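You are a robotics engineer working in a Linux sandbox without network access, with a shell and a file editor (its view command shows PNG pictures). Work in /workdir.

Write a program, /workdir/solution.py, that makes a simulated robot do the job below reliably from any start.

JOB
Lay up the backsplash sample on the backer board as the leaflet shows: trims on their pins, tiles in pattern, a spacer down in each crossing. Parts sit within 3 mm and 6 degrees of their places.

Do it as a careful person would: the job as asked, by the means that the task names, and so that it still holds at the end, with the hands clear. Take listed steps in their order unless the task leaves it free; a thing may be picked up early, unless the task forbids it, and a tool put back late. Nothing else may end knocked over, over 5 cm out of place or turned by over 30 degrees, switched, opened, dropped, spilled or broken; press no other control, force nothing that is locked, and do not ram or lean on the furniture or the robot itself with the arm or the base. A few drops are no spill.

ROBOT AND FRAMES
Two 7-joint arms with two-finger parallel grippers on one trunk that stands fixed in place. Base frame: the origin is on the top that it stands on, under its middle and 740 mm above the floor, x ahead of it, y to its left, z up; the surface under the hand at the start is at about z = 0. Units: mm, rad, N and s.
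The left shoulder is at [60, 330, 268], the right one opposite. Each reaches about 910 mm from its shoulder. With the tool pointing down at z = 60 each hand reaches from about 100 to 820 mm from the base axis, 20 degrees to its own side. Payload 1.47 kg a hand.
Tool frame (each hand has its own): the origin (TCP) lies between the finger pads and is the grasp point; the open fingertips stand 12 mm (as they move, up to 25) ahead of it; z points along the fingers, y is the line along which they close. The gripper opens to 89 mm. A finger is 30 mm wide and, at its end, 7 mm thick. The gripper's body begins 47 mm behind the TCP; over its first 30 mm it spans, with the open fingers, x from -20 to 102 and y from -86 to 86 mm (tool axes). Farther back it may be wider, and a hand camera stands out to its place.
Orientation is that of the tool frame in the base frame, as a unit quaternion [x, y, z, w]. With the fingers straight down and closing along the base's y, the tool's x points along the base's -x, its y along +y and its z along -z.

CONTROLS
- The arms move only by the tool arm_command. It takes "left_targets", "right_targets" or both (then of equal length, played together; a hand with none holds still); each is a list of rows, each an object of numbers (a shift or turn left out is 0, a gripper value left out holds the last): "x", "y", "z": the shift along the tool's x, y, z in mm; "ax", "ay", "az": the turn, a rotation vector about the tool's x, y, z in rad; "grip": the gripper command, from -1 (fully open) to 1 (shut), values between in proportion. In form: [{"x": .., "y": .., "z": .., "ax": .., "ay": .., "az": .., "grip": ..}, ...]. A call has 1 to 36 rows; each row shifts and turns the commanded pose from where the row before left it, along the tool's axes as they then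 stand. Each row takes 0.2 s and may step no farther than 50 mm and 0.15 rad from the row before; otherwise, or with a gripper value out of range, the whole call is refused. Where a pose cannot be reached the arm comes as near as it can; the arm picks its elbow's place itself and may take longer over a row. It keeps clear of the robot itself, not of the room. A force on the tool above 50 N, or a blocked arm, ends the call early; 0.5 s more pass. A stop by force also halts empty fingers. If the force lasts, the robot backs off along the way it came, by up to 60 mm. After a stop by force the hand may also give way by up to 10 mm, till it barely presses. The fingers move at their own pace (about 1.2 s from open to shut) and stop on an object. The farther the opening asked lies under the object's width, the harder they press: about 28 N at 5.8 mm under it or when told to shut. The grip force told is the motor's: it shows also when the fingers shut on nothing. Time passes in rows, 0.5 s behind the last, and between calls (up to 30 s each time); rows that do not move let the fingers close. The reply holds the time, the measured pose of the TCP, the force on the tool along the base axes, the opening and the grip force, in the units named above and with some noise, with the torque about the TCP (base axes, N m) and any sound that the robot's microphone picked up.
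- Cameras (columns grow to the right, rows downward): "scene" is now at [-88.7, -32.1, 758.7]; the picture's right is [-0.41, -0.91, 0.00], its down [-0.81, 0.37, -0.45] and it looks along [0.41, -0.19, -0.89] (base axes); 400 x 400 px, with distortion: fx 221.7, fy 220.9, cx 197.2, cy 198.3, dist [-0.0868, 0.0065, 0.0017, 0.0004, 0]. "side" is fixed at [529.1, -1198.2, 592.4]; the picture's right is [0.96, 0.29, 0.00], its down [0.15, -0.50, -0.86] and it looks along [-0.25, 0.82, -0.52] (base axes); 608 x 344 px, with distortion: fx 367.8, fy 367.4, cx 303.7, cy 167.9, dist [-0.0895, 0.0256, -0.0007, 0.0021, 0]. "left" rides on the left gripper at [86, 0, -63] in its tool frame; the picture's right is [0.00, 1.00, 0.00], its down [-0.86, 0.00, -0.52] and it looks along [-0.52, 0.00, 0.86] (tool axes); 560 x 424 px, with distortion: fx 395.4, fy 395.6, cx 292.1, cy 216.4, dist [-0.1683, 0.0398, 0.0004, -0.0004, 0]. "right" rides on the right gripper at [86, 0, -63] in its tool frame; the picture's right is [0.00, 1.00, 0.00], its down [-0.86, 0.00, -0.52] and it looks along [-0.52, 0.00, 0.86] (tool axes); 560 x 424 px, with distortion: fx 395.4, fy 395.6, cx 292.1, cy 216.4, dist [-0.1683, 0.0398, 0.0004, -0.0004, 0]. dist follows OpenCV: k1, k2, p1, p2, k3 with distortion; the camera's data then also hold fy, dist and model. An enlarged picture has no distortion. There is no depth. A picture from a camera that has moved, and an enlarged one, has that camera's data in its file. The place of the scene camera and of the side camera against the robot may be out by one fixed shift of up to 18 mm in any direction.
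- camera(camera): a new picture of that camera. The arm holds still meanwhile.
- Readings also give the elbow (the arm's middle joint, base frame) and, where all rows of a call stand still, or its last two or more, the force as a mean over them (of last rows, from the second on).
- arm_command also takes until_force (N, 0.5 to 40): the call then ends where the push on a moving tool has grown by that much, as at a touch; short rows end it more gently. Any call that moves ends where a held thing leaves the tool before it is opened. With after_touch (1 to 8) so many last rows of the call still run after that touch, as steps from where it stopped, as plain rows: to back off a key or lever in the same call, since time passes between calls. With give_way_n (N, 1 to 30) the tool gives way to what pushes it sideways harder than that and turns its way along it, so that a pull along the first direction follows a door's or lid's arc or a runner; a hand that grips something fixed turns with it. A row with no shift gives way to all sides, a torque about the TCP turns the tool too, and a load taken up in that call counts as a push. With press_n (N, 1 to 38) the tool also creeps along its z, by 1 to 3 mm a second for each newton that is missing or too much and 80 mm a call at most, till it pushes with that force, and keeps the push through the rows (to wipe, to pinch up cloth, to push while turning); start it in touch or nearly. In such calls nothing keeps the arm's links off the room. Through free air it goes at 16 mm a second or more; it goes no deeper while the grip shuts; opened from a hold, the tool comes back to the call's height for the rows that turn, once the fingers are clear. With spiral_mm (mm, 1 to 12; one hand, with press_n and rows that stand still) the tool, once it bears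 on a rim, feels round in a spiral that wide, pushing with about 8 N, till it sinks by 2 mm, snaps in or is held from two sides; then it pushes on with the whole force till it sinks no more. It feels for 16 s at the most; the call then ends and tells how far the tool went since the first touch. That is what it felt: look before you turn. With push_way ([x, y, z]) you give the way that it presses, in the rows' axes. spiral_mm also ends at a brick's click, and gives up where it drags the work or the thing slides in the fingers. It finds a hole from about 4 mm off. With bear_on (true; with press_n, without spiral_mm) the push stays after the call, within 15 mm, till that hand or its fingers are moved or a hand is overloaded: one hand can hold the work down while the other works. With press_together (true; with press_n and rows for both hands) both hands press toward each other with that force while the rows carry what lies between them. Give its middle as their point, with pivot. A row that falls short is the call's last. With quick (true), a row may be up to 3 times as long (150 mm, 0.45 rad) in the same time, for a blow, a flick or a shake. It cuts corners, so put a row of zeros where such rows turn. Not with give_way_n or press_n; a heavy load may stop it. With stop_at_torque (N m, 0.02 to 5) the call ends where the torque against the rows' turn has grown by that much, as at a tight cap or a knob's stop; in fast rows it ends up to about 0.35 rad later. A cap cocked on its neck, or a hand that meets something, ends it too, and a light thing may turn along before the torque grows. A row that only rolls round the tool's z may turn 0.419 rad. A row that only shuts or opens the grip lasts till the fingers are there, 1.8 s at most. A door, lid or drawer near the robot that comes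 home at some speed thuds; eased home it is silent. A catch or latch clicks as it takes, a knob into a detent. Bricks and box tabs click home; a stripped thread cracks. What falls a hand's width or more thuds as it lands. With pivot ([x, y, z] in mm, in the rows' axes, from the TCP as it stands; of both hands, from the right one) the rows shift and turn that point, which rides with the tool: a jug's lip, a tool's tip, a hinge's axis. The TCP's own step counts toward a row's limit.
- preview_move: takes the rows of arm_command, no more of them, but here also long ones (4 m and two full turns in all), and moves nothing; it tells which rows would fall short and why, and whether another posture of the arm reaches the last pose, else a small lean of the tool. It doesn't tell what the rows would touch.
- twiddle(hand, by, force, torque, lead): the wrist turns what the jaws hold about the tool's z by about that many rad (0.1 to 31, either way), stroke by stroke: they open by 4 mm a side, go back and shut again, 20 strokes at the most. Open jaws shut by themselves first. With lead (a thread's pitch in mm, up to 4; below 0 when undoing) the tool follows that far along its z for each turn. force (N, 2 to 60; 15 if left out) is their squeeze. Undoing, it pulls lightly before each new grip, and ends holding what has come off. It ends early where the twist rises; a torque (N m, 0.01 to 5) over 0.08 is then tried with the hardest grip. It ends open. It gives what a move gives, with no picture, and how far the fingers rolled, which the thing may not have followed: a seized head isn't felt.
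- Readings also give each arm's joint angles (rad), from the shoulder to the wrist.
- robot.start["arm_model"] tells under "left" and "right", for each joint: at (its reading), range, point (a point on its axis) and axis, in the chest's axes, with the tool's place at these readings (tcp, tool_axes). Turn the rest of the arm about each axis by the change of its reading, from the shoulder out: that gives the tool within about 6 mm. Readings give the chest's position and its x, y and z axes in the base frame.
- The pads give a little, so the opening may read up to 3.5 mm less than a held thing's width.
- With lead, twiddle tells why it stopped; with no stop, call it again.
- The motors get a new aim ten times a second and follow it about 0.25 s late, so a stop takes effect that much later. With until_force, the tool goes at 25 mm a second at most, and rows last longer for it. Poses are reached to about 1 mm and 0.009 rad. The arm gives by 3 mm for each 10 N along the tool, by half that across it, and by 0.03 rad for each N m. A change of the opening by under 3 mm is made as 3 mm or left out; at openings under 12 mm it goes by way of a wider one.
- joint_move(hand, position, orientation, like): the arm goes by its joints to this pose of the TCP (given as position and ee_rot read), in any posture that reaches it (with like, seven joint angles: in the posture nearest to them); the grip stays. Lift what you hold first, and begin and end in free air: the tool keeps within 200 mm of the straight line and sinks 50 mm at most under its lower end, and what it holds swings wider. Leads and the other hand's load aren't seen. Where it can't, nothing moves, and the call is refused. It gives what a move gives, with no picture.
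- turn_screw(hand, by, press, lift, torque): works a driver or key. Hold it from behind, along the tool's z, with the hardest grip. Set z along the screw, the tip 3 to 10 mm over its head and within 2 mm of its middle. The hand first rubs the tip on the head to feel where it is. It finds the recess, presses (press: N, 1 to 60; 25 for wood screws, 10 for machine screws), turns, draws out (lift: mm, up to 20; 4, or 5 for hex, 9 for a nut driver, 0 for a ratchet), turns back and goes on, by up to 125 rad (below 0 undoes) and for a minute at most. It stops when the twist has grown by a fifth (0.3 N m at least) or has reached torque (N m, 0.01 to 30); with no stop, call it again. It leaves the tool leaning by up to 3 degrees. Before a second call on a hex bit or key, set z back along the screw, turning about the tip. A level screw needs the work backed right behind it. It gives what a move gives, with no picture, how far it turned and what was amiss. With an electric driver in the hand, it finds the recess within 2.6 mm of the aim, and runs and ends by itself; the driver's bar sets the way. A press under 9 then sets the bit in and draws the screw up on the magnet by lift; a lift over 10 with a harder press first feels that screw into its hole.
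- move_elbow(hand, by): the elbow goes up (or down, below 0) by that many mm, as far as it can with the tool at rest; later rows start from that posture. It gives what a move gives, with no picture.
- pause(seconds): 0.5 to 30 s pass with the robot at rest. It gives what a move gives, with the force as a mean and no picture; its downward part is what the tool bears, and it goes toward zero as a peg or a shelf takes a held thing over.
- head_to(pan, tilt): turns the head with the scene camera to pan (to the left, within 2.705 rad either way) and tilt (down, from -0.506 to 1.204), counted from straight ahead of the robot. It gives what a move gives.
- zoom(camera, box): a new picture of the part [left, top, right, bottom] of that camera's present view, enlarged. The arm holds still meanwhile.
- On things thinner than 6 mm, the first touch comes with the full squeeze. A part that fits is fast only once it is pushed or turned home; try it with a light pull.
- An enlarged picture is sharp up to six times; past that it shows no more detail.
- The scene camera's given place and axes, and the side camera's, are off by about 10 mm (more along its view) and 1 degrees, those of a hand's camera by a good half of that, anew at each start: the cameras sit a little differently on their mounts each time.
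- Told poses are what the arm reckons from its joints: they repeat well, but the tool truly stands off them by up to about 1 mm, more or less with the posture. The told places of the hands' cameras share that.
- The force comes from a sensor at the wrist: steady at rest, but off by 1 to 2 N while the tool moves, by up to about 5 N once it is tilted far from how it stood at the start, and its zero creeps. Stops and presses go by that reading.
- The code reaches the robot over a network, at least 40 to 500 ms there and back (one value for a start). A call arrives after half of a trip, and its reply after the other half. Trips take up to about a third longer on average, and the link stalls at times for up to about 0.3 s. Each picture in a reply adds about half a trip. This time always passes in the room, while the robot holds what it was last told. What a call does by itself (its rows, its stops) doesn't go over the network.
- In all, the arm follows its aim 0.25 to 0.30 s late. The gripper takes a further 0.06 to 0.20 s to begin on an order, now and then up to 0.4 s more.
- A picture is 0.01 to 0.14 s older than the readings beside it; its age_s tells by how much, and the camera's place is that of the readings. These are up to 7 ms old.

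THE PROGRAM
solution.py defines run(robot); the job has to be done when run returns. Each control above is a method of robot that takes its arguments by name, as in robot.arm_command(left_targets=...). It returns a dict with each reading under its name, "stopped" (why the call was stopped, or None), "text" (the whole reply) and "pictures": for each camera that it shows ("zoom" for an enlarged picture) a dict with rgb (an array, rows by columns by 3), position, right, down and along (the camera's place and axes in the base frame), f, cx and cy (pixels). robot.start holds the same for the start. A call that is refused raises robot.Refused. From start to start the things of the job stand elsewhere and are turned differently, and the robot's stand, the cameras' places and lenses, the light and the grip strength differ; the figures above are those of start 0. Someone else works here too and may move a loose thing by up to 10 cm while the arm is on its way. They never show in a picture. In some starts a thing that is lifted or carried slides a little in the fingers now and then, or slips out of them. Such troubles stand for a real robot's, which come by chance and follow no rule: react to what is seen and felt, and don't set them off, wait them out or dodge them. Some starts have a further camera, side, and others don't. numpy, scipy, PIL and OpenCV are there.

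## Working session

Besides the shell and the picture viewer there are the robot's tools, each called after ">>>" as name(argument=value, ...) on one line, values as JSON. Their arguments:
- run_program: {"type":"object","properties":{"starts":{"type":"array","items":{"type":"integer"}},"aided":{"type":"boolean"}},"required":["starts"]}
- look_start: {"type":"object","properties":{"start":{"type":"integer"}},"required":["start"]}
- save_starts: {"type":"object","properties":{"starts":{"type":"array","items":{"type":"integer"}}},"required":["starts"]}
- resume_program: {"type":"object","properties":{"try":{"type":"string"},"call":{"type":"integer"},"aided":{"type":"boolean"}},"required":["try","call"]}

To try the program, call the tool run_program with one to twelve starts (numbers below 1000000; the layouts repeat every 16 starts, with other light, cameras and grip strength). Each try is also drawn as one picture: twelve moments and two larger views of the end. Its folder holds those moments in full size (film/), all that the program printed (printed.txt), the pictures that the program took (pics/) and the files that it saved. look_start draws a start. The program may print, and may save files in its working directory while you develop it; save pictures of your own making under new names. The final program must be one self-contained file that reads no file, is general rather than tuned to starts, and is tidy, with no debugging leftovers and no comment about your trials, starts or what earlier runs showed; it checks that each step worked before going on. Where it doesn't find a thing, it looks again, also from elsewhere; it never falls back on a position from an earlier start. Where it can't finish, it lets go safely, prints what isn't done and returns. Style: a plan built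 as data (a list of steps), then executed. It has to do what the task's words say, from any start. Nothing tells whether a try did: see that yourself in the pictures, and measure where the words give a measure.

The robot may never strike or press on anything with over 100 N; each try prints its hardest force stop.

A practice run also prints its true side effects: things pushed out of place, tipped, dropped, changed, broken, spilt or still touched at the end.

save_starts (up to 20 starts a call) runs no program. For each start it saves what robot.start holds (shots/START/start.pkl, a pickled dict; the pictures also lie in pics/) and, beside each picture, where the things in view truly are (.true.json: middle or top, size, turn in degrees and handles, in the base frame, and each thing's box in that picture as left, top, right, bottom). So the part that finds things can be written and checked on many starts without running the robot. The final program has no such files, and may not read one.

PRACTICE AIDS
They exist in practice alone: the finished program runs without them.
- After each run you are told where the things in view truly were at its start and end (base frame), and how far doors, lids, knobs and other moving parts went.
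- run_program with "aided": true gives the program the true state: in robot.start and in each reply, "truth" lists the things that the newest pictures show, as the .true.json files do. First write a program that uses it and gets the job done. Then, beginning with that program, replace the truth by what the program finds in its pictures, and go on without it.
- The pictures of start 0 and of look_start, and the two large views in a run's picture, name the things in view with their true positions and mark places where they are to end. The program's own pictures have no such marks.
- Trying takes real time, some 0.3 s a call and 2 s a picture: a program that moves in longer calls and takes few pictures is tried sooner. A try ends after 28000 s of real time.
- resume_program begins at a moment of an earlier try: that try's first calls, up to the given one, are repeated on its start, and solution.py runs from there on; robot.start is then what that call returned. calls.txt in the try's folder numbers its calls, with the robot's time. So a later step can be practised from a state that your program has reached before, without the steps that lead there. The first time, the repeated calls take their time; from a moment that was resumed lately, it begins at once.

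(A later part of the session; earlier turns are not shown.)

View /tmp/a.png

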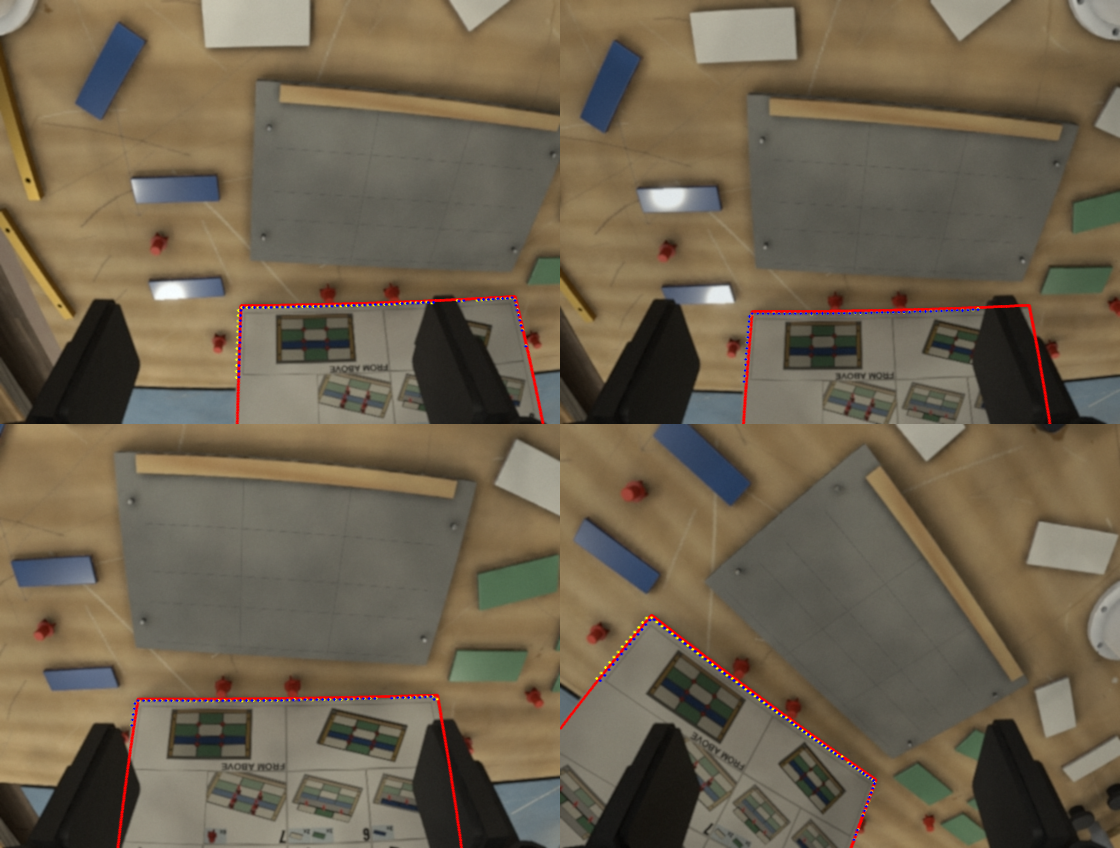

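```bash
cd /workdir && wc -l src/*.py && cat src/p1_geometry.py src/p2_things.py
```

```text
  214 src/p1_geometry.py
  138 src/p2_things.py
  228 src/p3_vision.py
  236 src/p4_arm.py
  228 src/p5_mover.py
  357 src/p6_bench.py
  218 src/p7_handler.py
  233 src/p8_job.py
 1852 total
"""Lay up the backsplash sample: two trims, twelve tiles and six spacers on the backer board.

The hand cameras find the board, the leaflet (an obstacle) and the loose parts, and are calibrated
on the board's own lines.  PLAN is then worked off step by step.  Every part is lined up with the
board in one picture, set down by touch and looked at again before the next step begins.

Units are mm and rad.  Poses are 4 x 4 matrices, in the base frame unless said otherwise.
"""
import copy
import itertools
from dataclasses import dataclass, field, replace

import cv2
import numpy as np
from scipy.ndimage import gaussian_filter1d
from scipy.optimize import linprog
from scipy.spatial import ConvexHull
from scipy.spatial.transform import Rotation

# ------------------------------------------------------------------------------------ geometry

PI = np.pi
FINGERS_DOWN = np.diag([1.0, -1.0, -1.0, 1.0])


def pose(x=0.0, y=0.0, z=0.0, yaw=0.0):
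    c, s = np.cos(yaw), np.sin(yaw)
    return np.array([[c, -s, 0, x], [s, c, 0, y], [0, 0, 1, z], [0, 0, 0, 1.0]])


def twist(change):
    """The pose given by a shift and a rotation vector."""
    result = np.eye(4)
    result[:3, :3] = cv2.Rodrigues(np.array(change[3:], float))[0]
    result[:3, 3] = change[:3]
    return result


def untwist(frame):
    return np.concatenate([frame[:3, 3], cv2.Rodrigues(frame[:3, :3])[0].ravel()])


def frame_of(position, axes):
    result = np.eye(4)
    result[:3, :3] = Rotation.from_matrix(np.transpose(axes)).as_matrix()
    result[:3, 3] = position
    return result


def inverse(frame):
    return np.linalg.inv(frame)


def apply(frame, points):
    return np.asarray(points, float) @ frame[:3, :3].T + frame[:3, 3]


def heading(frame):
    return np.arctan2(frame[1, 0], frame[0, 0])


def level(frame):
    return pose(*frame[:3, 3], heading(frame))


def tilt(frame):
    return np.arccos(min(abs(frame[2, 2]), 1))


def raised(frame, by):
    return pose(z=by) @ frame


def at_height(frame, z):
    return raised(frame, z - frame[2, 3])


def wrap(angle, period=2 * PI):
    return (angle + period / 2) % period - period / 2


def norm(vectors):
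    return np.linalg.norm(vectors, axis=-1)


def unit(vectors):
    return vectors / np.maximum(norm(vectors), 1e-9)[..., None]


def apart(a, b):
    """The level distance between two poses."""
    return norm(a[:2, 3] - b[:2, 3])


def alike(a, b, distance, degrees):
    change = untwist(inverse(a) @ b)
    return norm(change[:3]) < distance and norm(change[3:]) < np.radians(degrees)


def between(a, b, step, turn):
    """Poses on the straight way from a to b, the last being b, at most step and turn apart."""
    change = untwist(inverse(a) @ b)
    count = int(np.ceil(max(norm(change[:3]) / step, norm(change[3:]) / turn, 1e-6)))
    return [a @ twist(change * k / count) for k in range(1, count + 1)]


def lattice(xs, ys, zs):
    return np.array(list(itertools.product(xs, ys, zs)), float)


class Solid:
    """A convex body."""

    def __init__(self, corners):
        self.hull = ConvexHull(corners)
        self.planes = np.unique(self.hull.equations.round(5), axis=0)
        self.middle = (self.hull.max_bound + self.hull.min_bound) / 2
        self.half = (self.hull.max_bound - self.hull.min_bound) / 2
        self.frame = np.eye(4)

    def at(self, frame):
        moved = copy.copy(self)
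        moved.frame = frame @ self.frame
        return moved

    def grown(self, by):
        larger = copy.copy(self)
        larger.planes, larger.half = self.planes - (0, 0, 0, by), self.half + by
        return larger

    def distance(self, points):
        """How far the points lie from the body's bounding box."""
        local = apply(inverse(self.frame), points) - self.middle
        return norm(np.maximum(np.abs(local) - self.half, 0))

    def hides(self, eye, points, depth=1.0):
        """Which rays from the eye meet the body before depth times the way to their point."""
        back = inverse(self.frame)
        eye = apply(back, eye)
        rate = (apply(back, points) - eye) @ self.planes[:, :3].T
        room = -0.15 - self.planes[:, 3] - self.planes[:, :3] @ eye
        cut = room / np.where(rate == 0, 1e-9, rate)
        enter = np.where(rate < 0, cut, 0).max(axis=-1)
        leave = np.where(rate >= 0, cut, np.inf).min(axis=-1)
        return (enter < leave) & (enter < depth) & (leave > 0)


def block(*layers):
    """A body about the z axis from layers of (half length, half width, z)."""
    return Solid(np.vstack([lattice((-x, x), (-y, y), (z,)) for x, y, z in layers]))


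def box(half_length, half_width, bottom, top):
    return block((half_length, half_width, bottom), (half_length, half_width, top))


def drum(*layers):
    """A round body about the z axis from layers of (radius, z)."""
    angles = np.arange(32) * PI / 16
    return Solid([(r * np.cos(a), r * np.sin(a), z) for r, z in layers for a in angles])


# A sketch is an array of marks by which a thing is recognised.  Each mark holds a point, the way
# its edge runs, the normals of the two faces that meet there, and a tint: weights on the logarithms
# of red, green and blue whose sum falls by about one across the edge, from the thing outward.

def stroke(a, b, normals, tint, step):
    a, b = np.array(a, float), np.array(b, float)
    count = max(1, round(norm(b - a) / step))
    return np.array([[a + (b - a) * (k + 0.5) / count, unit(b - a), *normals, tint]
                     for k in range(count)])


def drawn_line(a, b, tint, step):
    return stroke(a, b, ((0, 0, 1), (0, 0, -1)), tint, step)


def placed_sketch(frame, sketch):
    moved = sketch.copy()
    moved[:, :4] = sketch[:, :4] @ frame[:3, :3].T
    moved[:, 0] += frame[:3, 3]
    return moved


def outline(solid, tint, step):
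    hull, strokes = solid.hull, []
    for face, neighbours in enumerate(hull.neighbors):
        for corner, other in enumerate(neighbours):
            normals = hull.equations[[face, other], :3]
            if face < other and normals[0] @ normals[1] < 0.999:
                a, b = hull.points[np.delete(hull.simplices[face], corner)]
                strokes.append(stroke(a, b, normals, tint, step))
    return placed_sketch(solid.frame, np.concatenate(strokes))


@dataclass
class Model:
    """What a thing looks like: its sketch, and the bodies of it that may hide some of its marks."""
    sketch: np.ndarray
    bodies: tuple = ()
    one_colour: bool = False    # then a mark with another of the bodies behind it does not show either


def rim_probes(half_length, half_width, inside, outside, step):
    """Pairs of points just inside and just outside a rectangle."""
    pairs = []
    for sign in (-1, 1):
        for x in np.linspace(inside - half_length, half_length - inside, round(2 * half_length / step)):
            pairs.append([(x, sign * (half_width - inside)), (x, sign * (half_width + outside))])
        for y in np.linspace(inside - half_width, half_width - inside, max(3, round(2 * half_width / step))):
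            pairs.append([(sign * (half_length - inside), y), (sign * (half_length + outside), y)])
    return np.array(pairs)


# -------------------------------------------------------------------------- the things and the plan

@dataclass(eq=False)
class Kind:
    """A sort of part.  Its frame lies in the middle of its underside, x along its length."""
    name: str
    body: Solid
    model: Model
    tint: np.ndarray
    hue: tuple                  # ranges of log(red / green) and log(green / blue) against grey
    width: float                # between the finger pads
    tip_height: float           # of the fingertips over its underside, when it is held
    shifts: tuple               # how far from its middle, toward the camera, it may be gripped
    probes: np.ndarray = None
    symmetry: float = PI
    sides: int = 2              # the number of ways round that the hand can take it

    @property
    def height(self):
        return 2 * self.body.half[2]

    def footprint(self, margin, z=0.0):
        """Points all over its underside, widened by the margin."""
        return lattice(*(np.linspace(-half, half, int(half / 3) + 2) for half in self.body.half[:2] + margin), (z,))


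def tile_kind(name, width, tint, hue):
    half, tint = width / 2, np.array(tint)
    glaze = block((51.9, half - 0.1, 5.3), (51.9, half - 0.1, 7.9), (50.8, half - 1.2, 9))
    return Kind(name, box(52, half, 0, 9), Model(outline(glaze, tint, 3)), tint, hue, width, 2,
                (0, 15, -15, 30), rim_probes(52, half, 3, 5, 9))


def trim_kind():
    body, tint = box(98, 8, 0, 12), np.array([0, 3.0, -3.0])
    holes = [outline(drum((3.85, 11.9), (3.85, 12)).at(pose(x)), (-0.6, -0.6, 0), 1) for x in (-70, 70)]
    return Kind("trim", body, Model(np.concatenate([outline(body, tint, 3), *holes])), tint,
                ((0.0, 0.45), (0.39, 2.0)), 16, 2.4, (5, 20, 35), rim_probes(98, 8, 3, 13, 11))


def spacer_kind():
    blade, tint = block((11, 0.75, 0), (11, 1.5, 2.3), (11, 1.5, 9)), np.array([1.4, -1.4, 0])
    lumps = (blade, blade.at(pose(yaw=PI / 2)), drum((11, 9), (11, 10.5)),
             drum((7, 10), (7, 26.6), (5.6, 28)))
    model = Model(np.concatenate([outline(lump, tint, 1) for lump in lumps]), lumps, one_colour=True)
    return Kind("spacer", box(11, 11, 0, 28), model, tint, ((0.55, 3.0), (-0.4, 0.4)), 14, 11.6, (0,),
                symmetry=PI / 2, sides=8)


GREEN = tile_kind("green tile", 50, (-3.5, 3.5, 0), ((-0.7, -0.11), (0.03, 0.45)))
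WHITE = tile_kind("white tile", 50, (0, 0, 2.2), ((-0.08, 0.07), (-0.1, 0.1)))
LINER = tile_kind("blue liner", 34, (-1.8, 0, 1.8), ((-1.5, -0.04), (-1.2, -0.14)))
TRIM = trim_kind()
SPACER = spacer_kind()
KINDS = (GREEN, WHITE, LINER, TRIM, SPACER)

# The board's frame lies on the table under its middle, x along the batten and y away from it.
BOARD_TOP = 12.0
SLAB = block((185, 115, 0), (185, 115, 11), (184, 114, BOARD_TOP))
BATTEN = block((160, 9, 11), (160, 9, 18), (159.2, 8.2, 19)).at(pose(y=-104))
NOT_WOOD = np.array([-2.8, 0, 2.8])
WOOD_HUE = ((0.07, 0.26), (0.14, 0.36))
INK = np.array([-4.0, -4.0, -4.0])
BOARD_SKETCH = np.concatenate(
    [[mark for mark in outline(SLAB, NOT_WOOD, 5) if mark[0, 1] > -110 or abs(mark[0, 0]) > 165],
     [mark for mark in outline(BATTEN, -NOT_WOOD, 6) if mark[0, 1] > -97 or abs(mark[0, 0]) > 159]]
    + [drawn_line((-157, y, BOARD_TOP), (157, y, BOARD_TOP), INK, 4) for y in (-43, 11, 49, 103)]
    + [drawn_line((x, -88, BOARD_TOP), (x, 104, BOARD_TOP), INK, 4) for x in (-54, 54)])
BOARD_PROBES = np.array(
    [pair for pair in rim_probes(185, 115, 6, 14, 20) if pair[1, 1] > -115]
    + [[(x, -88), (x, -104)] for x in range(-150, 151, 20)]
    + [[(s * 174, y), (s * 146, y)] for s in (-1, 1) for y in (-101, -104, -107, -110)])

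# The leaflet is a card that leans back on a foot; its frame lies in the middle of its lower edge.
CARD = box(210, 150, -3, 0).at(twist([0, 75, 130, PI / 3, 0, 0]))
CARD_FOOT = box(212, 50, 0, 165).at(pose(y=150))
CARD_MODEL = Model(np.array([mark for mark in outline(CARD, NOT_WOOD, 8) if mark[0, 2] < 90]))
LEAFLET_SHAPE = Solid(np.vstack([lattice((-222, 222), (-8, 205), (-1,)), lattice((-222, 222), (145, 160), (272,))]))
LEAFLET_PROBES = np.array(
    [[(x, 7), (x, -7)] for x in range(-200, 201, 20)]
    + [[(s * 202, y), (s * 222, y)] for s in (-1, 1) for y in (3, 6, 9, 12)])

JOINT = 4.0
FINGER_ROOM = 15.0


@dataclass(frozen=True)
class Step:
    """One part and its place on the board."""
    name: str
    kind: Kind
    x: float
    y: float
    yaw: float = 0.0
    lead: float = 0.0           # a tile is set down this far out, for the finger, and pushed home
    then_check: bool = False    # whether the whole board is looked over after this step

    @property
    def place(self):
        return pose(self.x, self.y, BOARD_TOP, self.yaw)


def row(number, y, ends, middle, lead=FINGER_ROOM - JOINT):
    places = (("left", -108.2, ends), ("right", 108.2, ends), ("middle", 0, middle))
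    return [Step(f"{side} {kind.name} of row {number}", kind, x, y, lead=lead) for side, x, kind in places]


def checked(*steps):
    return [*steps[:-1], replace(steps[-1], then_check=True)]


PLAN = [
    Step("left trim", TRIM, -169.4, 3, PI / 2),
    Step("right trim", TRIM, 169.4, 3, PI / 2),
    *checked(*row(1, -69.9, ends=WHITE, middle=GREEN, lead=FINGER_ROOM),
             *row(2, -15.7, ends=GREEN, middle=WHITE),
             *row(3, 30.5, ends=LINER, middle=LINER),
             *row(4, 76.7, ends=WHITE, middle=GREEN)),
    *checked(*(Step(f"{side} spacer over row {number}", SPACER, x, y)
               for number, y in ((1, -42.8), (2, 11.4), (3, 49.6)) for side, x in (("left", -54), ("right", 54)))),
]


@dataclass(eq=False)
class Part:
    kind: Kind
    at: np.ndarray
    seen_from: float = 0.0      # the camera's distance when it was measured

    @property
    def solid(self):
        return self.kind.body.at(self.at)


class Setback(Exception):
    """Something did not go as meant; the step may be tried again."""
```

```bash
cd /workdir && cat src/p4_arm.py src/p5_mover.py
```

```text
# ---------------------------------------------------------------------------------------- arms

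WIDEST = 88.9
FINGER_THICKNESS = 7.7
UPRIGHT_WRIST = 0.0
FLIPPED_WRISTS = (2.8, -2.8)        # angles of the fifth joint with which the hand gets close to its base
HEAD_POST = (box(56, 38, 0, 125).at(pose(-30)), box(62, 35, 0, 860).at(pose(-70)))


def fingertip(opening):
    """How far the fingertips stand ahead of the TCP."""
    return np.interp(opening, (0, 15, 33, 50, 67, 89), (24.6, 25.6, 25.3, 23.5, 20, 13))


def finger_shapes(opening):
    """The two fingers in the tool's frame, a little larger than they are."""
    tip = fingertip(opening)
    layers = ((12, 10, tip + 1.5), (17, 17, tip - 14), (17, 32, -47))
    return [Solid(np.vstack([lattice((-x, x), side * (opening / 2 + np.array([-1.2, y])), (z,))
                             for x, y, z in layers])) for side in (-1, 1)]


def hand_balls(opening):
    """Balls (x, y, z, radius) in the tool's frame that fill the gripper and its camera."""
    tip, y = fingertip(opening), opening / 2
    finger = [(x, y + 4, tip - 4, 4) for x in (-9, -3, 3, 9)]
    finger += [(x, y + 7, tip - 24, 9) for x in (-7, 7)]
    finger += [(0, y + 13, tip - 48, 19), (0, y + 18, -62, 24), (0, 22, -105, 38)]
    body = [(86, 0, -68, 23), (55, 0, -90, 28), (0, 0, -150, 42), (0, 0, -195, 42), (0, 0, -247, 48)]
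    return np.array([(x, side * y, z, r) for x, y, z, r in finger for side in (-1, 1)] + body)


class Arm:
    """One arm: its kinematics, its latest readings and its moves."""

    def __init__(self, robot, side):
        self.robot, self.side = robot, side
        model = robot.start["arm_model"][side]
        chest = frame_of(robot.start["chest position"], robot.start["chest axes"])
        self.zero, self.limits = np.array(model["at"]), np.array(model["range"])
        self.pivots = apply(chest, model["point"])
        self.axes = unit(np.array(model["axis"]) @ chest[:3, :3].T)
        self.tool_at_zero = chest @ frame_of(model["tcp"], model["tool_axes"])
        self.screws = np.zeros((7, 4, 4))
        self.screws[:, :3, :3] = np.cross(np.eye(3), self.axes[:, None])
        self.screws[:, :3, 3] = np.cross(self.pivots, self.axes)
        self.base = self.pivots[0, :2]
        self.sense = np.sign(self.axes[0, 2])
        self.column = np.array([(*self.base, z, 52) for z in range(30, 280, 40)])
        self.column_shape = drum((70, -1), (66, 40), (62, 330)).at(pose(*self.base))
        self.mount = np.eye(4)                          # the camera's true place from its told one
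        self.grey = np.log([118, 110, 98])              # the board as this camera shows it
        self.board = None                               # the board as this arm reckons it
        self.read(robot.start)
        self.aim = self.tool                            # the commanded pose, which rows go on from
        self.rest = self.angles                         # its posture while the other arm works

    # Kinematics.

    def links(self, angles):
        turn = (np.asarray(angles) - self.zero)[..., None, None]
        frames = np.eye(4) + np.sin(turn) * self.screws + (1 - np.cos(turn)) * (self.screws @ self.screws)
        for k in range(1, 7):
            frames[..., k, :, :] = frames[..., k - 1, :, :] @ frames[..., k, :, :]
        return frames

    def joint_places(self, frames):
        return np.einsum("...kij,kj->...ki", frames[..., :3, :3], self.pivots) + frames[..., :3, 3]

    def tool_at(self, angles):
        return self.links(angles)[..., 6, :, :] @ self.tool_at_zero

    def solve(self, goal, angles, still=()):
        """The nearest joint angles that reach the goal without moving the joints named in still."""
        angles = np.array(angles, float)
        for _ in range(30):
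            frames = self.links(angles)
            tool = frames[6] @ self.tool_at_zero
            error = np.concatenate([(goal - tool)[:3, 3] / 300,
                                    cv2.Rodrigues(goal[:3, :3] @ tool[:3, :3].T)[0].ravel()])
            if norm(error) < 1e-3:
                return angles
            axes = np.einsum("kij,kj->ki", frames[:, :3, :3], self.axes)
            slope = np.hstack([np.cross(axes, tool[:3, 3] - self.joint_places(frames)) / 300, axes])
            slope[list(still)] = 0
            move = slope @ np.linalg.solve(slope.T @ slope + 1e-4 * np.eye(6), error)
            angles += move * min(1, 0.4 / np.abs(move).max())
        return None

    def allows(self, angles):
        return angles is not None and (np.abs(angles - self.limits.mean(axis=1))
                                       < np.ptp(self.limits, axis=1) / 2 - 0.025).all()

    def polar(self, frame):
        x, y = frame[:2, 3] - self.base
        return np.hypot(x, y), np.arctan2(y, x)

    def polar_pose(self, radius, bearing, z, yaw):
        x, y = self.base + radius * np.array([np.cos(bearing), np.sin(bearing)])
        return pose(x, y, z, yaw) @ FINGERS_DOWN

    def posture(self, goal, wrist):
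        """Joint angles for the goal with the elbow up and the fifth joint at the given angle."""
        bearing = self.polar(goal)[1]
        roll = wrap(self.sense * (bearing - heading(goal)) + wrist)
        bend = 1.2 if wrist == UPRIGHT_WRIST else -0.5
        angles = self.solve(goal, (self.sense * bearing, 0, 0, 2.0, wrist, bend, roll), still=(4,))
        if angles is not None:
            angles[6] = wrap(angles[6])
        return angles if self.allows(angles) else None

    def track(self, path, angles):
        """The postures that the arm goes through along a path, or None if it cannot."""
        postures = []
        for goal in path:
            angles = self.solve(goal, angles)
            if not self.allows(angles):
                return None
            postures.append(angles)
        return np.array(postures)

    def paths(self, start, end, angles):
        """Ways for the tool between two poses, swinging round the arm's base where they are long."""
        (r0, b0), (r1, b1) = self.polar(start), self.polar(end)
        roll = wrap(angles[6] + self.sense * (b1 - b0 - heading(end) + heading(start))) - angles[6]
        turn = b1 - b0 - self.sense * roll
        if apart(start, end) < 190 and abs(turn) < 0.8:
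            yield between(start, end, 30, 0.14)
            return
        for middle in ((r0 + r1) / 2, r0, r1, 200, 450, 620):
            length = np.hypot(abs(r0 - middle) + abs(r1 - middle), max(r0, r1, middle) * (b1 - b0))
            shares = np.linspace(0, 1, int(max(length / 26, abs(turn) / 0.135)) + 2)[1:-1]
            radii = r0 * (1 - shares) ** 3 + 3 * middle * shares * (1 - shares) + r1 * shares ** 3
            yield [self.polar_pose(radius, b0 + (b1 - b0) * (3 - 2 * share) * share ** 2,
                                   start[2, 3] + (end - start)[2, 3] * share, heading(start) + turn * share)
                   for radius, share in zip(radii, shares)] + [end]

    def link_balls(self, postures):
        """Balls (x, y, z, radius) along the upper arm and the forearm."""
        frames = self.links(postures)
        places = self.joint_places(frames)
        shoulder, elbow, wrist = places[..., 1, :], places[..., 3, :], places[..., 5, :]
        way = frames[..., 4, :3, :3] @ self.axes[4]
        knee = wrist - way * ((wrist - elbow) * way).sum(axis=-1, keepdims=True)
        housing = 38 * frames[..., 1, :3, :3] @ self.axes[1]
        centres = [shoulder + (elbow - shoulder) * share for share in (0.5, 0.75, 1)]
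        centres += [shoulder + (elbow - shoulder) * share + side * housing for share in (0, 0.25) for side in (-1, 1)]
        centres += [knee + (wrist - knee) * share for share in np.linspace(0, 1, 7)]
        radii = np.broadcast_to(np.repeat([70, 58], 7)[:, None], (*shoulder.shape[:-1], 14, 1))
        return np.concatenate([np.stack(centres, axis=-2), radii], axis=-1)

    # Readings and moves.

    def read(self, reply):
        turn = Rotation.from_quat(reply[f"{self.side}_ee_rot"]).as_matrix()
        self.tool = frame_of(reply[f"{self.side}_position"], turn.T)
        self.angles = np.array(reply[f"{self.side}_joint angles"])
        self.opening = reply[f"{self.side}_width"]
        self.stopped = reply["stopped"]

    def rows(self, path):
        steps = [untwist(inverse(a) @ b) for a, b in zip([self.aim, *path], path)]
        return [dict(zip(("x", "y", "z", "ax", "ay", "az"), map(float, step))) for step in steps]

    def follow(self, stops, step=42.0, opening=None, **options):
        """Move the tool straight from stop to stop.  Tells whether it got to the last one."""
        path = [self.aim]
        for stop in stops:
            path += between(path[-1], stop, step, 0.145)
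        for first in range(1, len(path), 36):
            part = path[first:first + 36]
            rows = self.rows(part)
            if opening is not None:
                rows[0]["grip"] = self.grip_value(opening)
            self.read(self.robot.arm_command(**{f"{self.side}_targets": rows}, **options))
            off = untwist(inverse(part[-1]) @ self.tool)
            if self.stopped or norm(off[:3]) > 3 or norm(off[3:]) > 0.03:
                self.take_up_aim([self.aim, *part])
                return False
            self.aim = part[-1]
        return True

    def take_up_aim(self, path):
        """After a stop, the commanded pose lies on the path as far as the tool got."""
        dense = [goal for a, b in zip(path, path[1:]) for goal in between(a, b, 0.5, 0.005)]
        gaps = [norm(untwist(inverse(goal) @ self.tool) * (1, 1, 1, 100, 100, 100)) for goal in dense]
        self.aim = dense[np.argmin(gaps)] if min(gaps) < 2.5 else self.tool

    def go(self, *stops, **options):
        if not self.follow(stops, **options):
            raise Setback(f"the {self.side} hand did not get where it was sent")

    def go_exactly(self, goal):
        """Go to the goal, and make up for it if the tool comes to rest beside it."""
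        self.go(goal)
        off = self.tool[:2, 3] - goal[:2, 3]
        if norm(off) > 0.6:
            self.aim = pose(*off * 0.7) @ self.aim
            self.go(goal)

    def feel_down(self, by, force):
        """Lower the tool gently till it meets something.  Tells how far short of by it stopped."""
        goal = raised(self.aim, -by)
        path = between(self.aim, raised(goal, 3), 3.5, 1) if by > 4 else []
        self.follow([*path, raised(goal, 1.5), goal], step=3.6, until_force=force)
        return self.tool[2, 3] - goal[2, 3]

    @staticmethod
    def grip_value(opening):
        return float(np.clip(1 - 2 * opening / WIDEST, -1, 1))

    def set_opening(self, opening):
        self.read(self.robot.arm_command(**{f"{self.side}_targets": [{"grip": self.grip_value(opening)}]}))

    def reaches(self, path):
        """Ask the robot whether it can take the tool along a path."""
        picks = np.unique(np.linspace(0, len(path) - 1, 36).round().astype(int))
        reply = self.robot.preview_move(**{f"{self.side}_targets": self.rows([path[k] for k in picks])})
        return "fall short" not in reply["text"]

    def swing(self, angles, goal):
        """Go by the joints to the goal, in the given posture.  Tells whether that worked."""
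        turn = Rotation.from_matrix(goal[:3, :3]).as_quat()
        try:
            self.read(self.robot.joint_move(hand=self.side, position=goal[:3, 3].tolist(),
                                            orientation=turn.tolist(), like=np.asarray(angles).tolist()))
        except self.robot.Refused:
            return False
        arrived = not self.stopped and norm((self.tool - goal)[:3, 3]) < 3
        self.aim = goal if arrived else self.tool
        return arrived and np.abs(self.angles - angles).max() < 0.5

    def picture(self):
        return Picture(self.robot.camera(camera=self.side)["pictures"][self.side], self)


# ------------------------------------------------------------------------------ motion planning

TALLEST = 290.0             # nothing on the bench stands higher
SAFE_HEIGHT = 350.0         # of the TCP
LOOK_HEIGHT = 100.0
CARRY_HEIGHT = 45.0         # of a carried part's underside
RELEASE = 4.0               # the fingers open by this much to let a part go
LOOK, GRASP, LIFT, CARRY, HOVER, SEAT = range(6)        # the stops of a route that moves a part


def carried_along(frames, balls):
    """Where balls that ride with a frame are for each of its poses."""
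    centres = np.einsum("...ij,bj->...bi", frames[..., :3, :3], balls[:, :3]) + frames[..., None, :3, 3]
    return np.concatenate([centres, np.broadcast_to(balls[:, 3:], (*centres.shape[:-1], 1))], axis=-1)


def gap(moving, fixed):
    """The least gap between two sets of balls, for each pose of the moving set."""
    return (norm(moving[:, :, None, :3] - fixed[:, :3]) - moving[..., 3:] - fixed[:, 3]).min(axis=(1, 2))


@dataclass
class Route:
    """One of the ways to do a manoeuvre: tool poses to pass, and what the hand does on them."""
    stops: list
    opening: float
    cost: float = 0.0
    arm: Arm = None             # None leaves the choice free
    part: Part = None           # the part that the fingers may touch
    hold: np.ndarray = None     # the tool in the part's frame, if the part is carried
    turn: float = 0.0           # which of the part's like turns it is set down in
    legs: list = field(default_factory=list)

    def balls(self, stop):
        """The hand and its load on the way to a stop."""
        if self.hold is None or stop <= LIFT:
            return hand_balls(self.opening)
        if stop == SEAT:
            return hand_balls(self.part.kind.width + RELEASE)
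        half = self.part.kind.body.half
        spans = [np.linspace(-h + 7, h - 7, int(h / 8) + 1) for h in half[:2]]
        centres = apply(inverse(self.hold), lattice(*spans, (10,)))
        return np.vstack([hand_balls(self.part.kind.width), np.c_[centres, np.full(len(centres), 10)]])


class Mover:
    """Moves one arm at a time clear of the bench's things, with the other one parked."""

    def __init__(self, robot):
        self.arms = [Arm(robot, side) for side in ("left", "right")]
        self.active = None
        self.tall = list(HEAD_POST)
        self.worktop = None         # the area known to hold nothing but the board and the parts

    def low_things(self, but=None):
        return []

    def add_to_worktop(self, points):
        known = [] if self.worktop is None else self.worktop.points[self.worktop.vertices]
        self.worktop = ConvexHull([*known, *points[:, :2]])

    def off_worktop(self, points):
        """How far the points lie outside the worktop; below zero inside it."""
        if self.worktop is None:
            return np.full(points.shape[:-1], np.inf)
        return (points[..., :2] @ self.worktop.equations[:, :2].T + self.worktop.equations[:, 2]).max(axis=-1)

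    def other(self, arm):
        return self.arms[1 - self.arms.index(arm)]

    def hand_slack(self, hand, spare):
        """The room that the hand's balls have left at each pose: to tall things, and to low ones."""
        centres, radii = hand[..., :3], hand[..., 3]
        tall = [(solid.distance(centres) - radii).min(axis=1) - 6 for solid in self.tall]
        tall += [gap(hand, arm.column) for arm in self.arms]
        low = [centres[..., 2] - np.clip(2.2 * (self.off_worktop(centres) - 60), 0.5, TALLEST)]
        if (centres[..., 2] - radii).min() < 50:
            low += [solid.distance(centres) for solid in self.low_things(spare)]
        return np.min(tall, axis=0), (np.min(low, axis=0) - radii).min(axis=1)

    def slack(self, arm, postures, balls, spare=None):
        """The room that the whole arm has left in each posture, with the other arm at its rest."""
        hand, links = carried_along(arm.tool_at(postures), balls), arm.link_balls(postures)
        tall, low = self.hand_slack(hand, spare)
        room = [solid.distance(links[..., :3]) - 10 for solid in self.tall] + [links[..., 2] - 110]
        other = self.other(arm)
        resting = np.vstack([other.link_balls(other.rest),
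                             carried_along(other.tool_at(other.rest), hand_balls(WIDEST))])
        return np.min([tall, (np.min(room, axis=0) - links[..., 3]).min(axis=1),
                       gap(links, resting) - 20, gap(hand, resting) - 20], axis=0), low

    def swings_clear(self, arm, start, end, margin):
        """Whether a move by the joints is free, with the margin away from its ends."""
        postures = np.linspace(start, end, int(np.abs(end - start).max() / 0.05) + 2)
        tall, low = self.slack(arm, postures, hand_balls(arm.opening))
        places = arm.tool_at(postures)[:, :3, 3]
        from_ends = np.minimum(norm(places - places[0]), norm(places - places[-1]))
        needed = margin * np.minimum(from_ends / 100, 1) + min(tall[0], low[0], 0) - 0.1
        sunk = min(places[0, 2], places[-1, 2]) - places[:, 2].min()
        return (np.minimum(tall, low) >= needed).all() and sunk < 45

    @staticmethod
    def postures_above(arm, posture):
        tool = arm.tool_at(posture)
        radius, bearing = arm.polar(tool)
        radii = np.unique([radius, *np.clip([radius - 100, radius + 130], 300, 530)])
        ways = [arm.solve(arm.polar_pose(r, bearing, z, heading(tool)), posture, still=(4,))
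                for z in (SAFE_HEIGHT + 20, 300, 210, 130) if z > tool[2, 3] for r in radii]
        ways += [arm.posture(arm.polar_pose(r, bearing, SAFE_HEIGHT + 25, yaw), UPRIGHT_WRIST)
                 for r, yaw in ((np.clip(radius, 300, 530), heading(tool)), (330, bearing))]
        return [way for way in ways if arm.allows(way)]

    def chain(self, arm, end):
        """The shortest list of postures by which the arm can swing to the end, or None."""
        for margin in (25, 6):
            chains, unreached = [[arm.angles]], None
            for chain in chains:
                if self.swings_clear(arm, chain[-1], end, margin):
                    return [*chain, end]
                if unreached is None:
                    unreached = self.postures_above(arm, arm.angles) + self.postures_above(arm, end)
                free = [self.swings_clear(arm, chain[-1], way, margin) for way in unreached]
                chains += [[*chain, way] for way in itertools.compress(unreached, free)]
                unreached = [way for way, reached in zip(unreached, free) if not reached]
        return None

    def travel(self, arm, angles, goal):
        """Take the empty hand to the goal by the joints.  Tells whether that worked."""
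        chain = self.chain(arm, angles)
        if chain is None:
            return False
        postures = []
        for start, end in zip(chain, chain[1:]):
            postures += list(np.linspace(start, end, int(abs(end[0] - start[0]) / 1.3) + 2)[1:])
        return all(arm.swing(posture, arm.tool_at(posture)) for posture in postures[:-1]) and arm.swing(angles, goal)

    def withdraw(self, arm, height=LOOK_HEIGHT):
        if arm.aim[2, 3] < height - 5:
            arm.follow([at_height(arm.aim, height)])

    def park(self, arm):
        self.withdraw(arm)
        for bearing in np.sign(arm.base[1]) * np.radians((95, 75, 115)):
            goal = arm.polar_pose(400, bearing, SAFE_HEIGHT + 50, bearing)
            if self.travel(arm, arm.posture(goal, UPRIGHT_WRIST), goal):
                arm.rest = arm.angles
                return True
        return False

    def trace(self, arm, angles, route, from_here):
        """Go through a route in thought.  Gives its legs as lists of poses, or None."""
        legs = []
        for stop, (start, end) in enumerate(zip([arm.aim, *route.stops], route.stops)):
            if stop == 0 and not from_here:
                paths = [[end]]
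            else:
                paths = arm.paths(start, end, angles)
            for path in paths:
                postures = arm.track(path, angles)
                if postures is not None and np.min(self.slack(arm, postures, route.balls(stop), route.part)) >= 0:
                    break
            else:
                return None
            legs.append(path)
            angles = postures[-1]
        return legs

    def candidates(self, routes):
        """Routes with an arm and a wrist (None: as it stands), the most comfortable first."""
        ranked = []
        for route in routes:
            lean = tilt(route.stops[0]) > 0.2
            for arm in [route.arm] if route.arm else self.arms:
                radii, bearings = np.transpose([arm.polar(stop) for stop in route.stops])
                if radii.min() < 110 or radii.max() > (900 if lean else 728) or np.abs(bearings).max() > 2.9:
                    continue
                cost = route.cost + 2 * (arm is not self.active) + max(radii.max() - 640, 0) / 50
                cramped = max(260 - radii.min(), 0) / 25
                first = route.stops[0]
                if (arm is self.active and apart(first, arm.aim) < 130 and abs((first - arm.aim)[2, 3]) < 130
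                        and abs(wrap(heading(first) - heading(arm.aim))) < 0.8):
                    ranked.append((cost - 1.5 + min(cramped, 1), route, arm, None))
                if radii.min() > 195:
                    twisted = np.abs(wrap(bearings - [heading(stop) for stop in route.stops])).max()
                    ranked.append((cost + cramped + max(twisted - 2.4, 0), route, arm, UPRIGHT_WRIST))
                if radii.max() < 570 and first[2, 3] < 260:
                    ranked += [(cost + 4, route, arm, wrist) for wrist in FLIPPED_WRISTS]
        return [entry[1:] for entry in sorted(ranked, key=lambda entry: entry[0])]

    def ways(self, routes):
        """The routes that can be done, each with its arm and first posture, best first."""
        fitting = {}
        for route, arm, wrist in self.candidates(routes):
            if id(route) not in fitting:
                fitting[id(route)] = all(
                    np.min(self.hand_slack(carried_along(stop[None], route.balls(k)), route.part)) >= 0
                    for k, stop in enumerate(route.stops))
            if not fitting[id(route)]:
                continue
            angles = arm.angles if wrist is None else arm.posture(route.stops[0], wrist)
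            legs = angles is not None and self.trace(arm, angles, route, wrist is None)
            if legs:
                yield replace(route, arm=arm, legs=legs), None if wrist is None else angles

    def possible(self, routes):
        return next(self.ways(routes), None) is not None

    def enter(self, routes):
        """Bring a hand to the first stop of the best route.  Gives that route, or None."""
        for route, angles in itertools.islice(self.ways(routes), 8):
            arm = route.arm
            if self.active not in (None, arm) and not self.park(self.active):
                raise Setback("an arm cannot be parked")
            self.active = arm
            if angles is None:
                arrived = arm.follow(route.legs[0], opening=route.opening)
            else:
                self.withdraw(arm, min(LOOK_HEIGHT, route.stops[0][2, 3]))
                if abs(arm.opening - route.opening) > 4:
                    arm.set_opening(route.opening)
                arrived = self.travel(arm, angles, route.stops[0])
            if arrived and abs(arm.opening - route.opening) > 4:
                arm.set_opening(route.opening)
            if arrived and (len(route.legs) == 1 or arm.reaches(sum(route.legs[1:], []))):
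                return route
        return None
```

```bash
cd /workdir && cat src/p3_vision.py
```

```text
# -------------------------------------------------------------------------------------- vision

def spread(x, y, z, roll, pitch, yaw):
    """How far a guessed pose may be out, in mm and degrees."""
    return np.array([x, y, z, *np.radians([roll, pitch, yaw])])


def settle(errors, spreads, scale):
    """Robust least squares for changes that are expected to be within spreads of zero."""
    change = np.zeros(len(spreads))
    steps = np.eye(len(spreads)) * 1e-3
    for _ in range(4):
        now = errors(change * spreads)
        slope = np.array([errors((change + step) * spreads) - now for step in steps]).T * 1e3
        move = np.zeros(len(spreads))
        for _ in range(4):
            weighted = slope.T / (1 + ((now + slope @ move) / scale) ** 2) ** 2
            move = -np.linalg.solve(weighted @ slope + np.eye(len(spreads)), weighted @ now + change)
        change += move
        if np.abs(slope @ move).max(initial=0) < 0.5:
            break
    return change * spreads


def strongest(profiles, is_line, offsets, expected, reaches, least):
    """Where each profile falls (or, for a line, peaks) most within reach; not a number if nowhere."""
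    response = np.where(is_line[:, None], -gaussian_filter1d(profiles, 2.2, order=2) * 20,
                        -gaussian_filter1d(profiles, 2.0, order=1) * 7)
    before, peak, after = response[:, :-2], response[:, 1:-1], response[:, 2:]
    distance = np.abs(offsets[1:-1] - np.reshape(expected, (-1, 1))) / reaches[:, None]
    merit = np.minimum(peak, 1.2) * (1 - 0.4 * distance)
    merit *= (peak > least) & (peak >= before) & (peak > after) & (distance <= 1)
    best = np.arange(len(merit)), merit.argmax(axis=1)
    bend = np.minimum(before[best] - 2 * peak[best] + after[best], -1e-9)
    return np.where(merit[best] > 0, offsets[1:-1][best[1]] + 0.25 * (before[best] - after[best]) / bend, np.nan)


@dataclass
class Match:
    """The marks of a sketch that were found in a picture."""
    points: np.ndarray
    pixels: np.ndarray
    normals: np.ndarray
    in_view: int


@dataclass
class Fit:
    at: np.ndarray
    match: Match
    hits: int
    pinning: int                # the hits that would tell of a shift in the way that shows least

    @property
    def support(self):
        return self.hits / max(self.match.in_view, 1)

    @property
    def merit(self):
        return 2 * self.hits - self.match.in_view


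class Picture:
    """A hand camera's picture, with what is needed to measure in it."""

    def __init__(self, shot, arm):
        self.arm = arm
        self.rgb = shot["rgb"]
        self.told = frame_of(shot["position"], [shot["right"], shot["down"], shot["along"]])
        self.focal = np.array([shot["f"], shot.get("fy", shot["f"])])
        self.centre = np.array([shot["cx"], shot["cy"]])
        self.lens = shot.get("dist", np.zeros(5))
        self.tool = arm.tool
        self.fingers = [finger.at(arm.tool) for finger in finger_shapes(arm.opening)]
        self.logs = np.log(self.rgb.astype(np.float32) + 3)

    @property
    def camera(self):
        return self.told @ self.arm.mount

    @property
    def eye(self):
        return self.camera[:3, 3]

    def pixels(self, points, camera=None):
        local = apply(inverse(self.camera if camera is None else camera), points)
        depth = np.maximum(local[..., 2], 1e-3)
        x, y = np.clip(local[..., 0] / depth, -1.3, 1.3), np.clip(local[..., 1] / depth, -1.3, 1.3)
        k1, k2, p1, p2, k3 = self.lens
        r2 = x * x + y * y
        gain = 1 + r2 * (k1 + r2 * (k2 + r2 * k3))
        bent = [x * gain + 2 * p1 * x * y + p2 * (r2 + 2 * x * x),
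                y * gain + 2 * p2 * x * y + p1 * (r2 + 2 * y * y)]
        return np.stack(bent, axis=-1) * self.focal + self.centre

    def shows(self, points, solids=()):
        pixels, eye = self.pixels(points), self.eye
        shown = ((pixels > 4) & (pixels < np.array(self.rgb.shape[1::-1]) - 5)).all(axis=-1)
        for solid in (*self.fingers, *solids):
            shown[shown] = ~solid.hides(eye, points[shown])
        return shown

    def sample(self, pixels):
        pixels = pixels.astype(np.float32)
        return cv2.remap(self.logs, pixels[..., 0], pixels[..., 1], cv2.INTER_LINEAR,
                         borderMode=cv2.BORDER_REPLICATE)

    def tones(self, points):
        """The logarithms of the colours at the points, counted from the board's grey."""
        return self.sample(self.pixels(points)[None])[0] - self.arm.grey

    def match(self, model, at, reach, solids):
        """Look for the model's visible marks within reach of where they are expected."""
        marks, eye = placed_sketch(at, model.sketch), self.eye
        facing = np.einsum("nfk,nk->nf", marks[:, 2:4], eye - marks[:, 0]) > 0
        keep = facing[:, 0] != facing[:, 1]
        keep[keep] = self.shows(marks[keep, 0], solids)
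        for body in model.bodies:
            keep[keep] = ~body.at(at).hides(eye, marks[keep, 0], np.inf if model.one_colour else 1)
        if not keep.any():
            return Match(np.zeros((0, 3)), np.zeros((0, 2)), np.zeros((0, 2)), 0)
        points, ways, first, second, tints = marks[keep].transpose(1, 0, 2)
        is_line = norm(first + second) < 1e-6
        outward = unit(np.cross(ways, points - eye))
        outward *= np.where(((first + second) * outward).sum(axis=1) < 0, -1, 1)[:, None]
        pixels = self.pixels(points)
        along = unit(self.pixels(points + 0.1 * ways) - pixels)
        normals = along[:, ::-1] * (-1, 1)
        per_mm = ((self.pixels(points + 0.1 * outward) - pixels) * normals).sum(axis=1) * 10
        normals *= np.sign(per_mm)[:, None]
        reaches = np.clip(reach * np.abs(per_mm), 1.5, 40)
        offsets = np.arange(-np.ceil(reaches.max()) - 4, np.ceil(reaches.max()) + 4.1, 0.5)
        across = pixels[:, None] + normals[:, None] * offsets[:, None]
        slide = along[:, None] * np.where(is_line, 1.6, 0.5)[:, None, None]
        colours = np.mean([self.sample(across + k * slide) for k in range(-2, 3)], axis=0)
        # Edges are picked in the logarithms, which do not mind the light, and placed in plain colours,
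        # where blur favours neither side.
        rough = strongest(np.einsum("nsk,nk->ns", colours, tints), is_line, offsets, 0, reaches, 0.28)
        rows = np.flatnonzero(np.isfinite(rough))
        middle = colours[rows, np.searchsorted(offsets, rough[rows])]
        plain = np.einsum("nsk,nk->ns", np.exp(colours[rows] - middle[:, None]), tints[rows])
        fine = strongest(plain, is_line[rows], offsets, rough[rows], np.full(len(rows), 2.0), 0.1)
        found = pixels[rows] + normals[rows] * np.where(np.isfinite(fine), fine, rough[rows])[:, None]
        return Match(model.sketch[keep, 0][rows], found, normals[rows], len(points))

    def errors(self, match, at, camera=None):
        return ((self.pixels(apply(at, match.points), camera) - match.pixels) * match.normals).sum(axis=1)

    def fit(self, model, guess, spreads, reach, solids=(), pivot=None):
        """The pose near the guess at which the model agrees best with the picture.

        The spreads hold in the axes of the pivot, which is the thing's own frame if left out.
        """
        pivot = guess if pivot is None else pivot
        rest = inverse(pivot) @ guess
        per_mm = self.focal[0] / norm(guess[:3, 3] - self.eye)
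        at = guess
        for width in (reach, reach / 2, reach / 4, 1.0):
            match = self.match(model, at, max(width, 1.0), solids)
            change = settle(lambda c: self.errors(match, pivot @ twist(c) @ rest),
                            spreads, max(1.2, width * per_mm))
            at = pivot @ twist(change) @ rest
        hit, *shifted = [np.abs(self.errors(match, at @ shift)) < max(1.4, 0.5 * per_mm)
                         for shift in (pose(), pose(x=3), pose(y=3))]
        return Fit(at, match, hit.sum(), min((hit & ~still).sum() for still in shifted))

    def best_fit(self, model, guesses, spreads, reach, solids=()):
        fits = [self.fit(model, guess, spreads, reach, solids) for guess in guesses]
        return max(fits, key=lambda fit: fit.merit)


def has_hue(tones, hue):
    (least_red, most_red), (least_yellow, most_yellow) = hue
    red, yellow = tones[..., 0] - tones[..., 1], tones[..., 1] - tones[..., 2]
    return (red > least_red) & (red < most_red) & (yellow > least_yellow) & (yellow < most_yellow)


class TopView:
    """A picture as seen from straight above, on the plane z, in cells of the given size."""

    def __init__(self, picture, z, cell, solids):
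        eye, way = picture.eye, picture.camera[:3, 2]
        half = 1.15 * (eye[2] - z)
        middle = eye + way * (z - eye[2]) / way[2]
        steps = np.arange(-half, half, cell)
        self.cell = cell
        self.points = middle + np.stack(np.meshgrid(steps, steps, [0.0], indexing="ij"), axis=-1)[:, :, 0]
        self.valid = picture.shows(self.points, solids)
        self.tones = cv2.GaussianBlur(picture.sample(picture.pixels(self.points)), (0, 0), 0.8)
        self.tones -= picture.arm.grey

    def scan(self, probes, tint, seeds, yaws, least):
        """Poses, best first, at which the tint falls between the probes' points, with their scores."""
        margin = int(norm(probes).max() / self.cell) + 2
        values = np.pad(np.where(self.valid, self.tones @ tint, np.nan), margin, constant_values=np.nan)
        stride, values = values.shape[1], values.ravel().astype(np.float32)
        cells = np.argwhere(seeds)
        cells = cells[cells.sum(axis=1) % 2 == 0]
        if not len(cells):
            return []
        starts = ((cells + margin) @ (stride, 1))[:, None]
        scores = []
        for yaw in yaws:
            offsets = np.rint(probes @ pose(yaw=yaw)[:2, :2].T / self.cell).astype(int) @ (stride, 1)
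            fall = np.clip(values[starts + offsets[:, 0]] - values[starts + offsets[:, 1]], 0, 1)
            scores.append(np.where(np.isnan(fall), 0.15, fall).mean(axis=1))
        best_yaw, scores = np.argmax(scores, axis=0), np.max(scores, axis=0)
        points, found = self.points[cells[:, 0], cells[:, 1]], []
        while scores.max() > least:
            best = scores.argmax()
            at = pose(*points[best, :2], 0, yaws[best_yaw[best]])
            found.append((at, scores[best]))
            scores[(np.abs(apply(inverse(at), points)[:, :2]) < np.abs(probes).max(axis=(0, 1))).all(axis=1)] = 0
        return found

    def guesses(self, kind):
        """Rough poses of the parts of a kind."""
        coloured = (has_hue(self.tones, kind.hue) & self.valid).astype(np.uint8)
        if kind.probes is not None:
            window = round(30 / self.cell)
            seeds = cv2.blur(coloured.astype(np.float32), (window, window)) > 0.3
            yaws = np.arange(0, PI, 3.6 / kind.body.half[0])
            return [at for at, _ in self.scan(kind.probes, kind.tint, seeds, yaws, 0.52)]
        count, labels = cv2.connectedComponents(coloured)
        blobs = [self.points[labels == label] for label in range(1, count)]
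        return [pose(*blob.mean(axis=0)[:2]) for blob in blobs if 180 < len(blob) * self.cell ** 2 < 2200]
```

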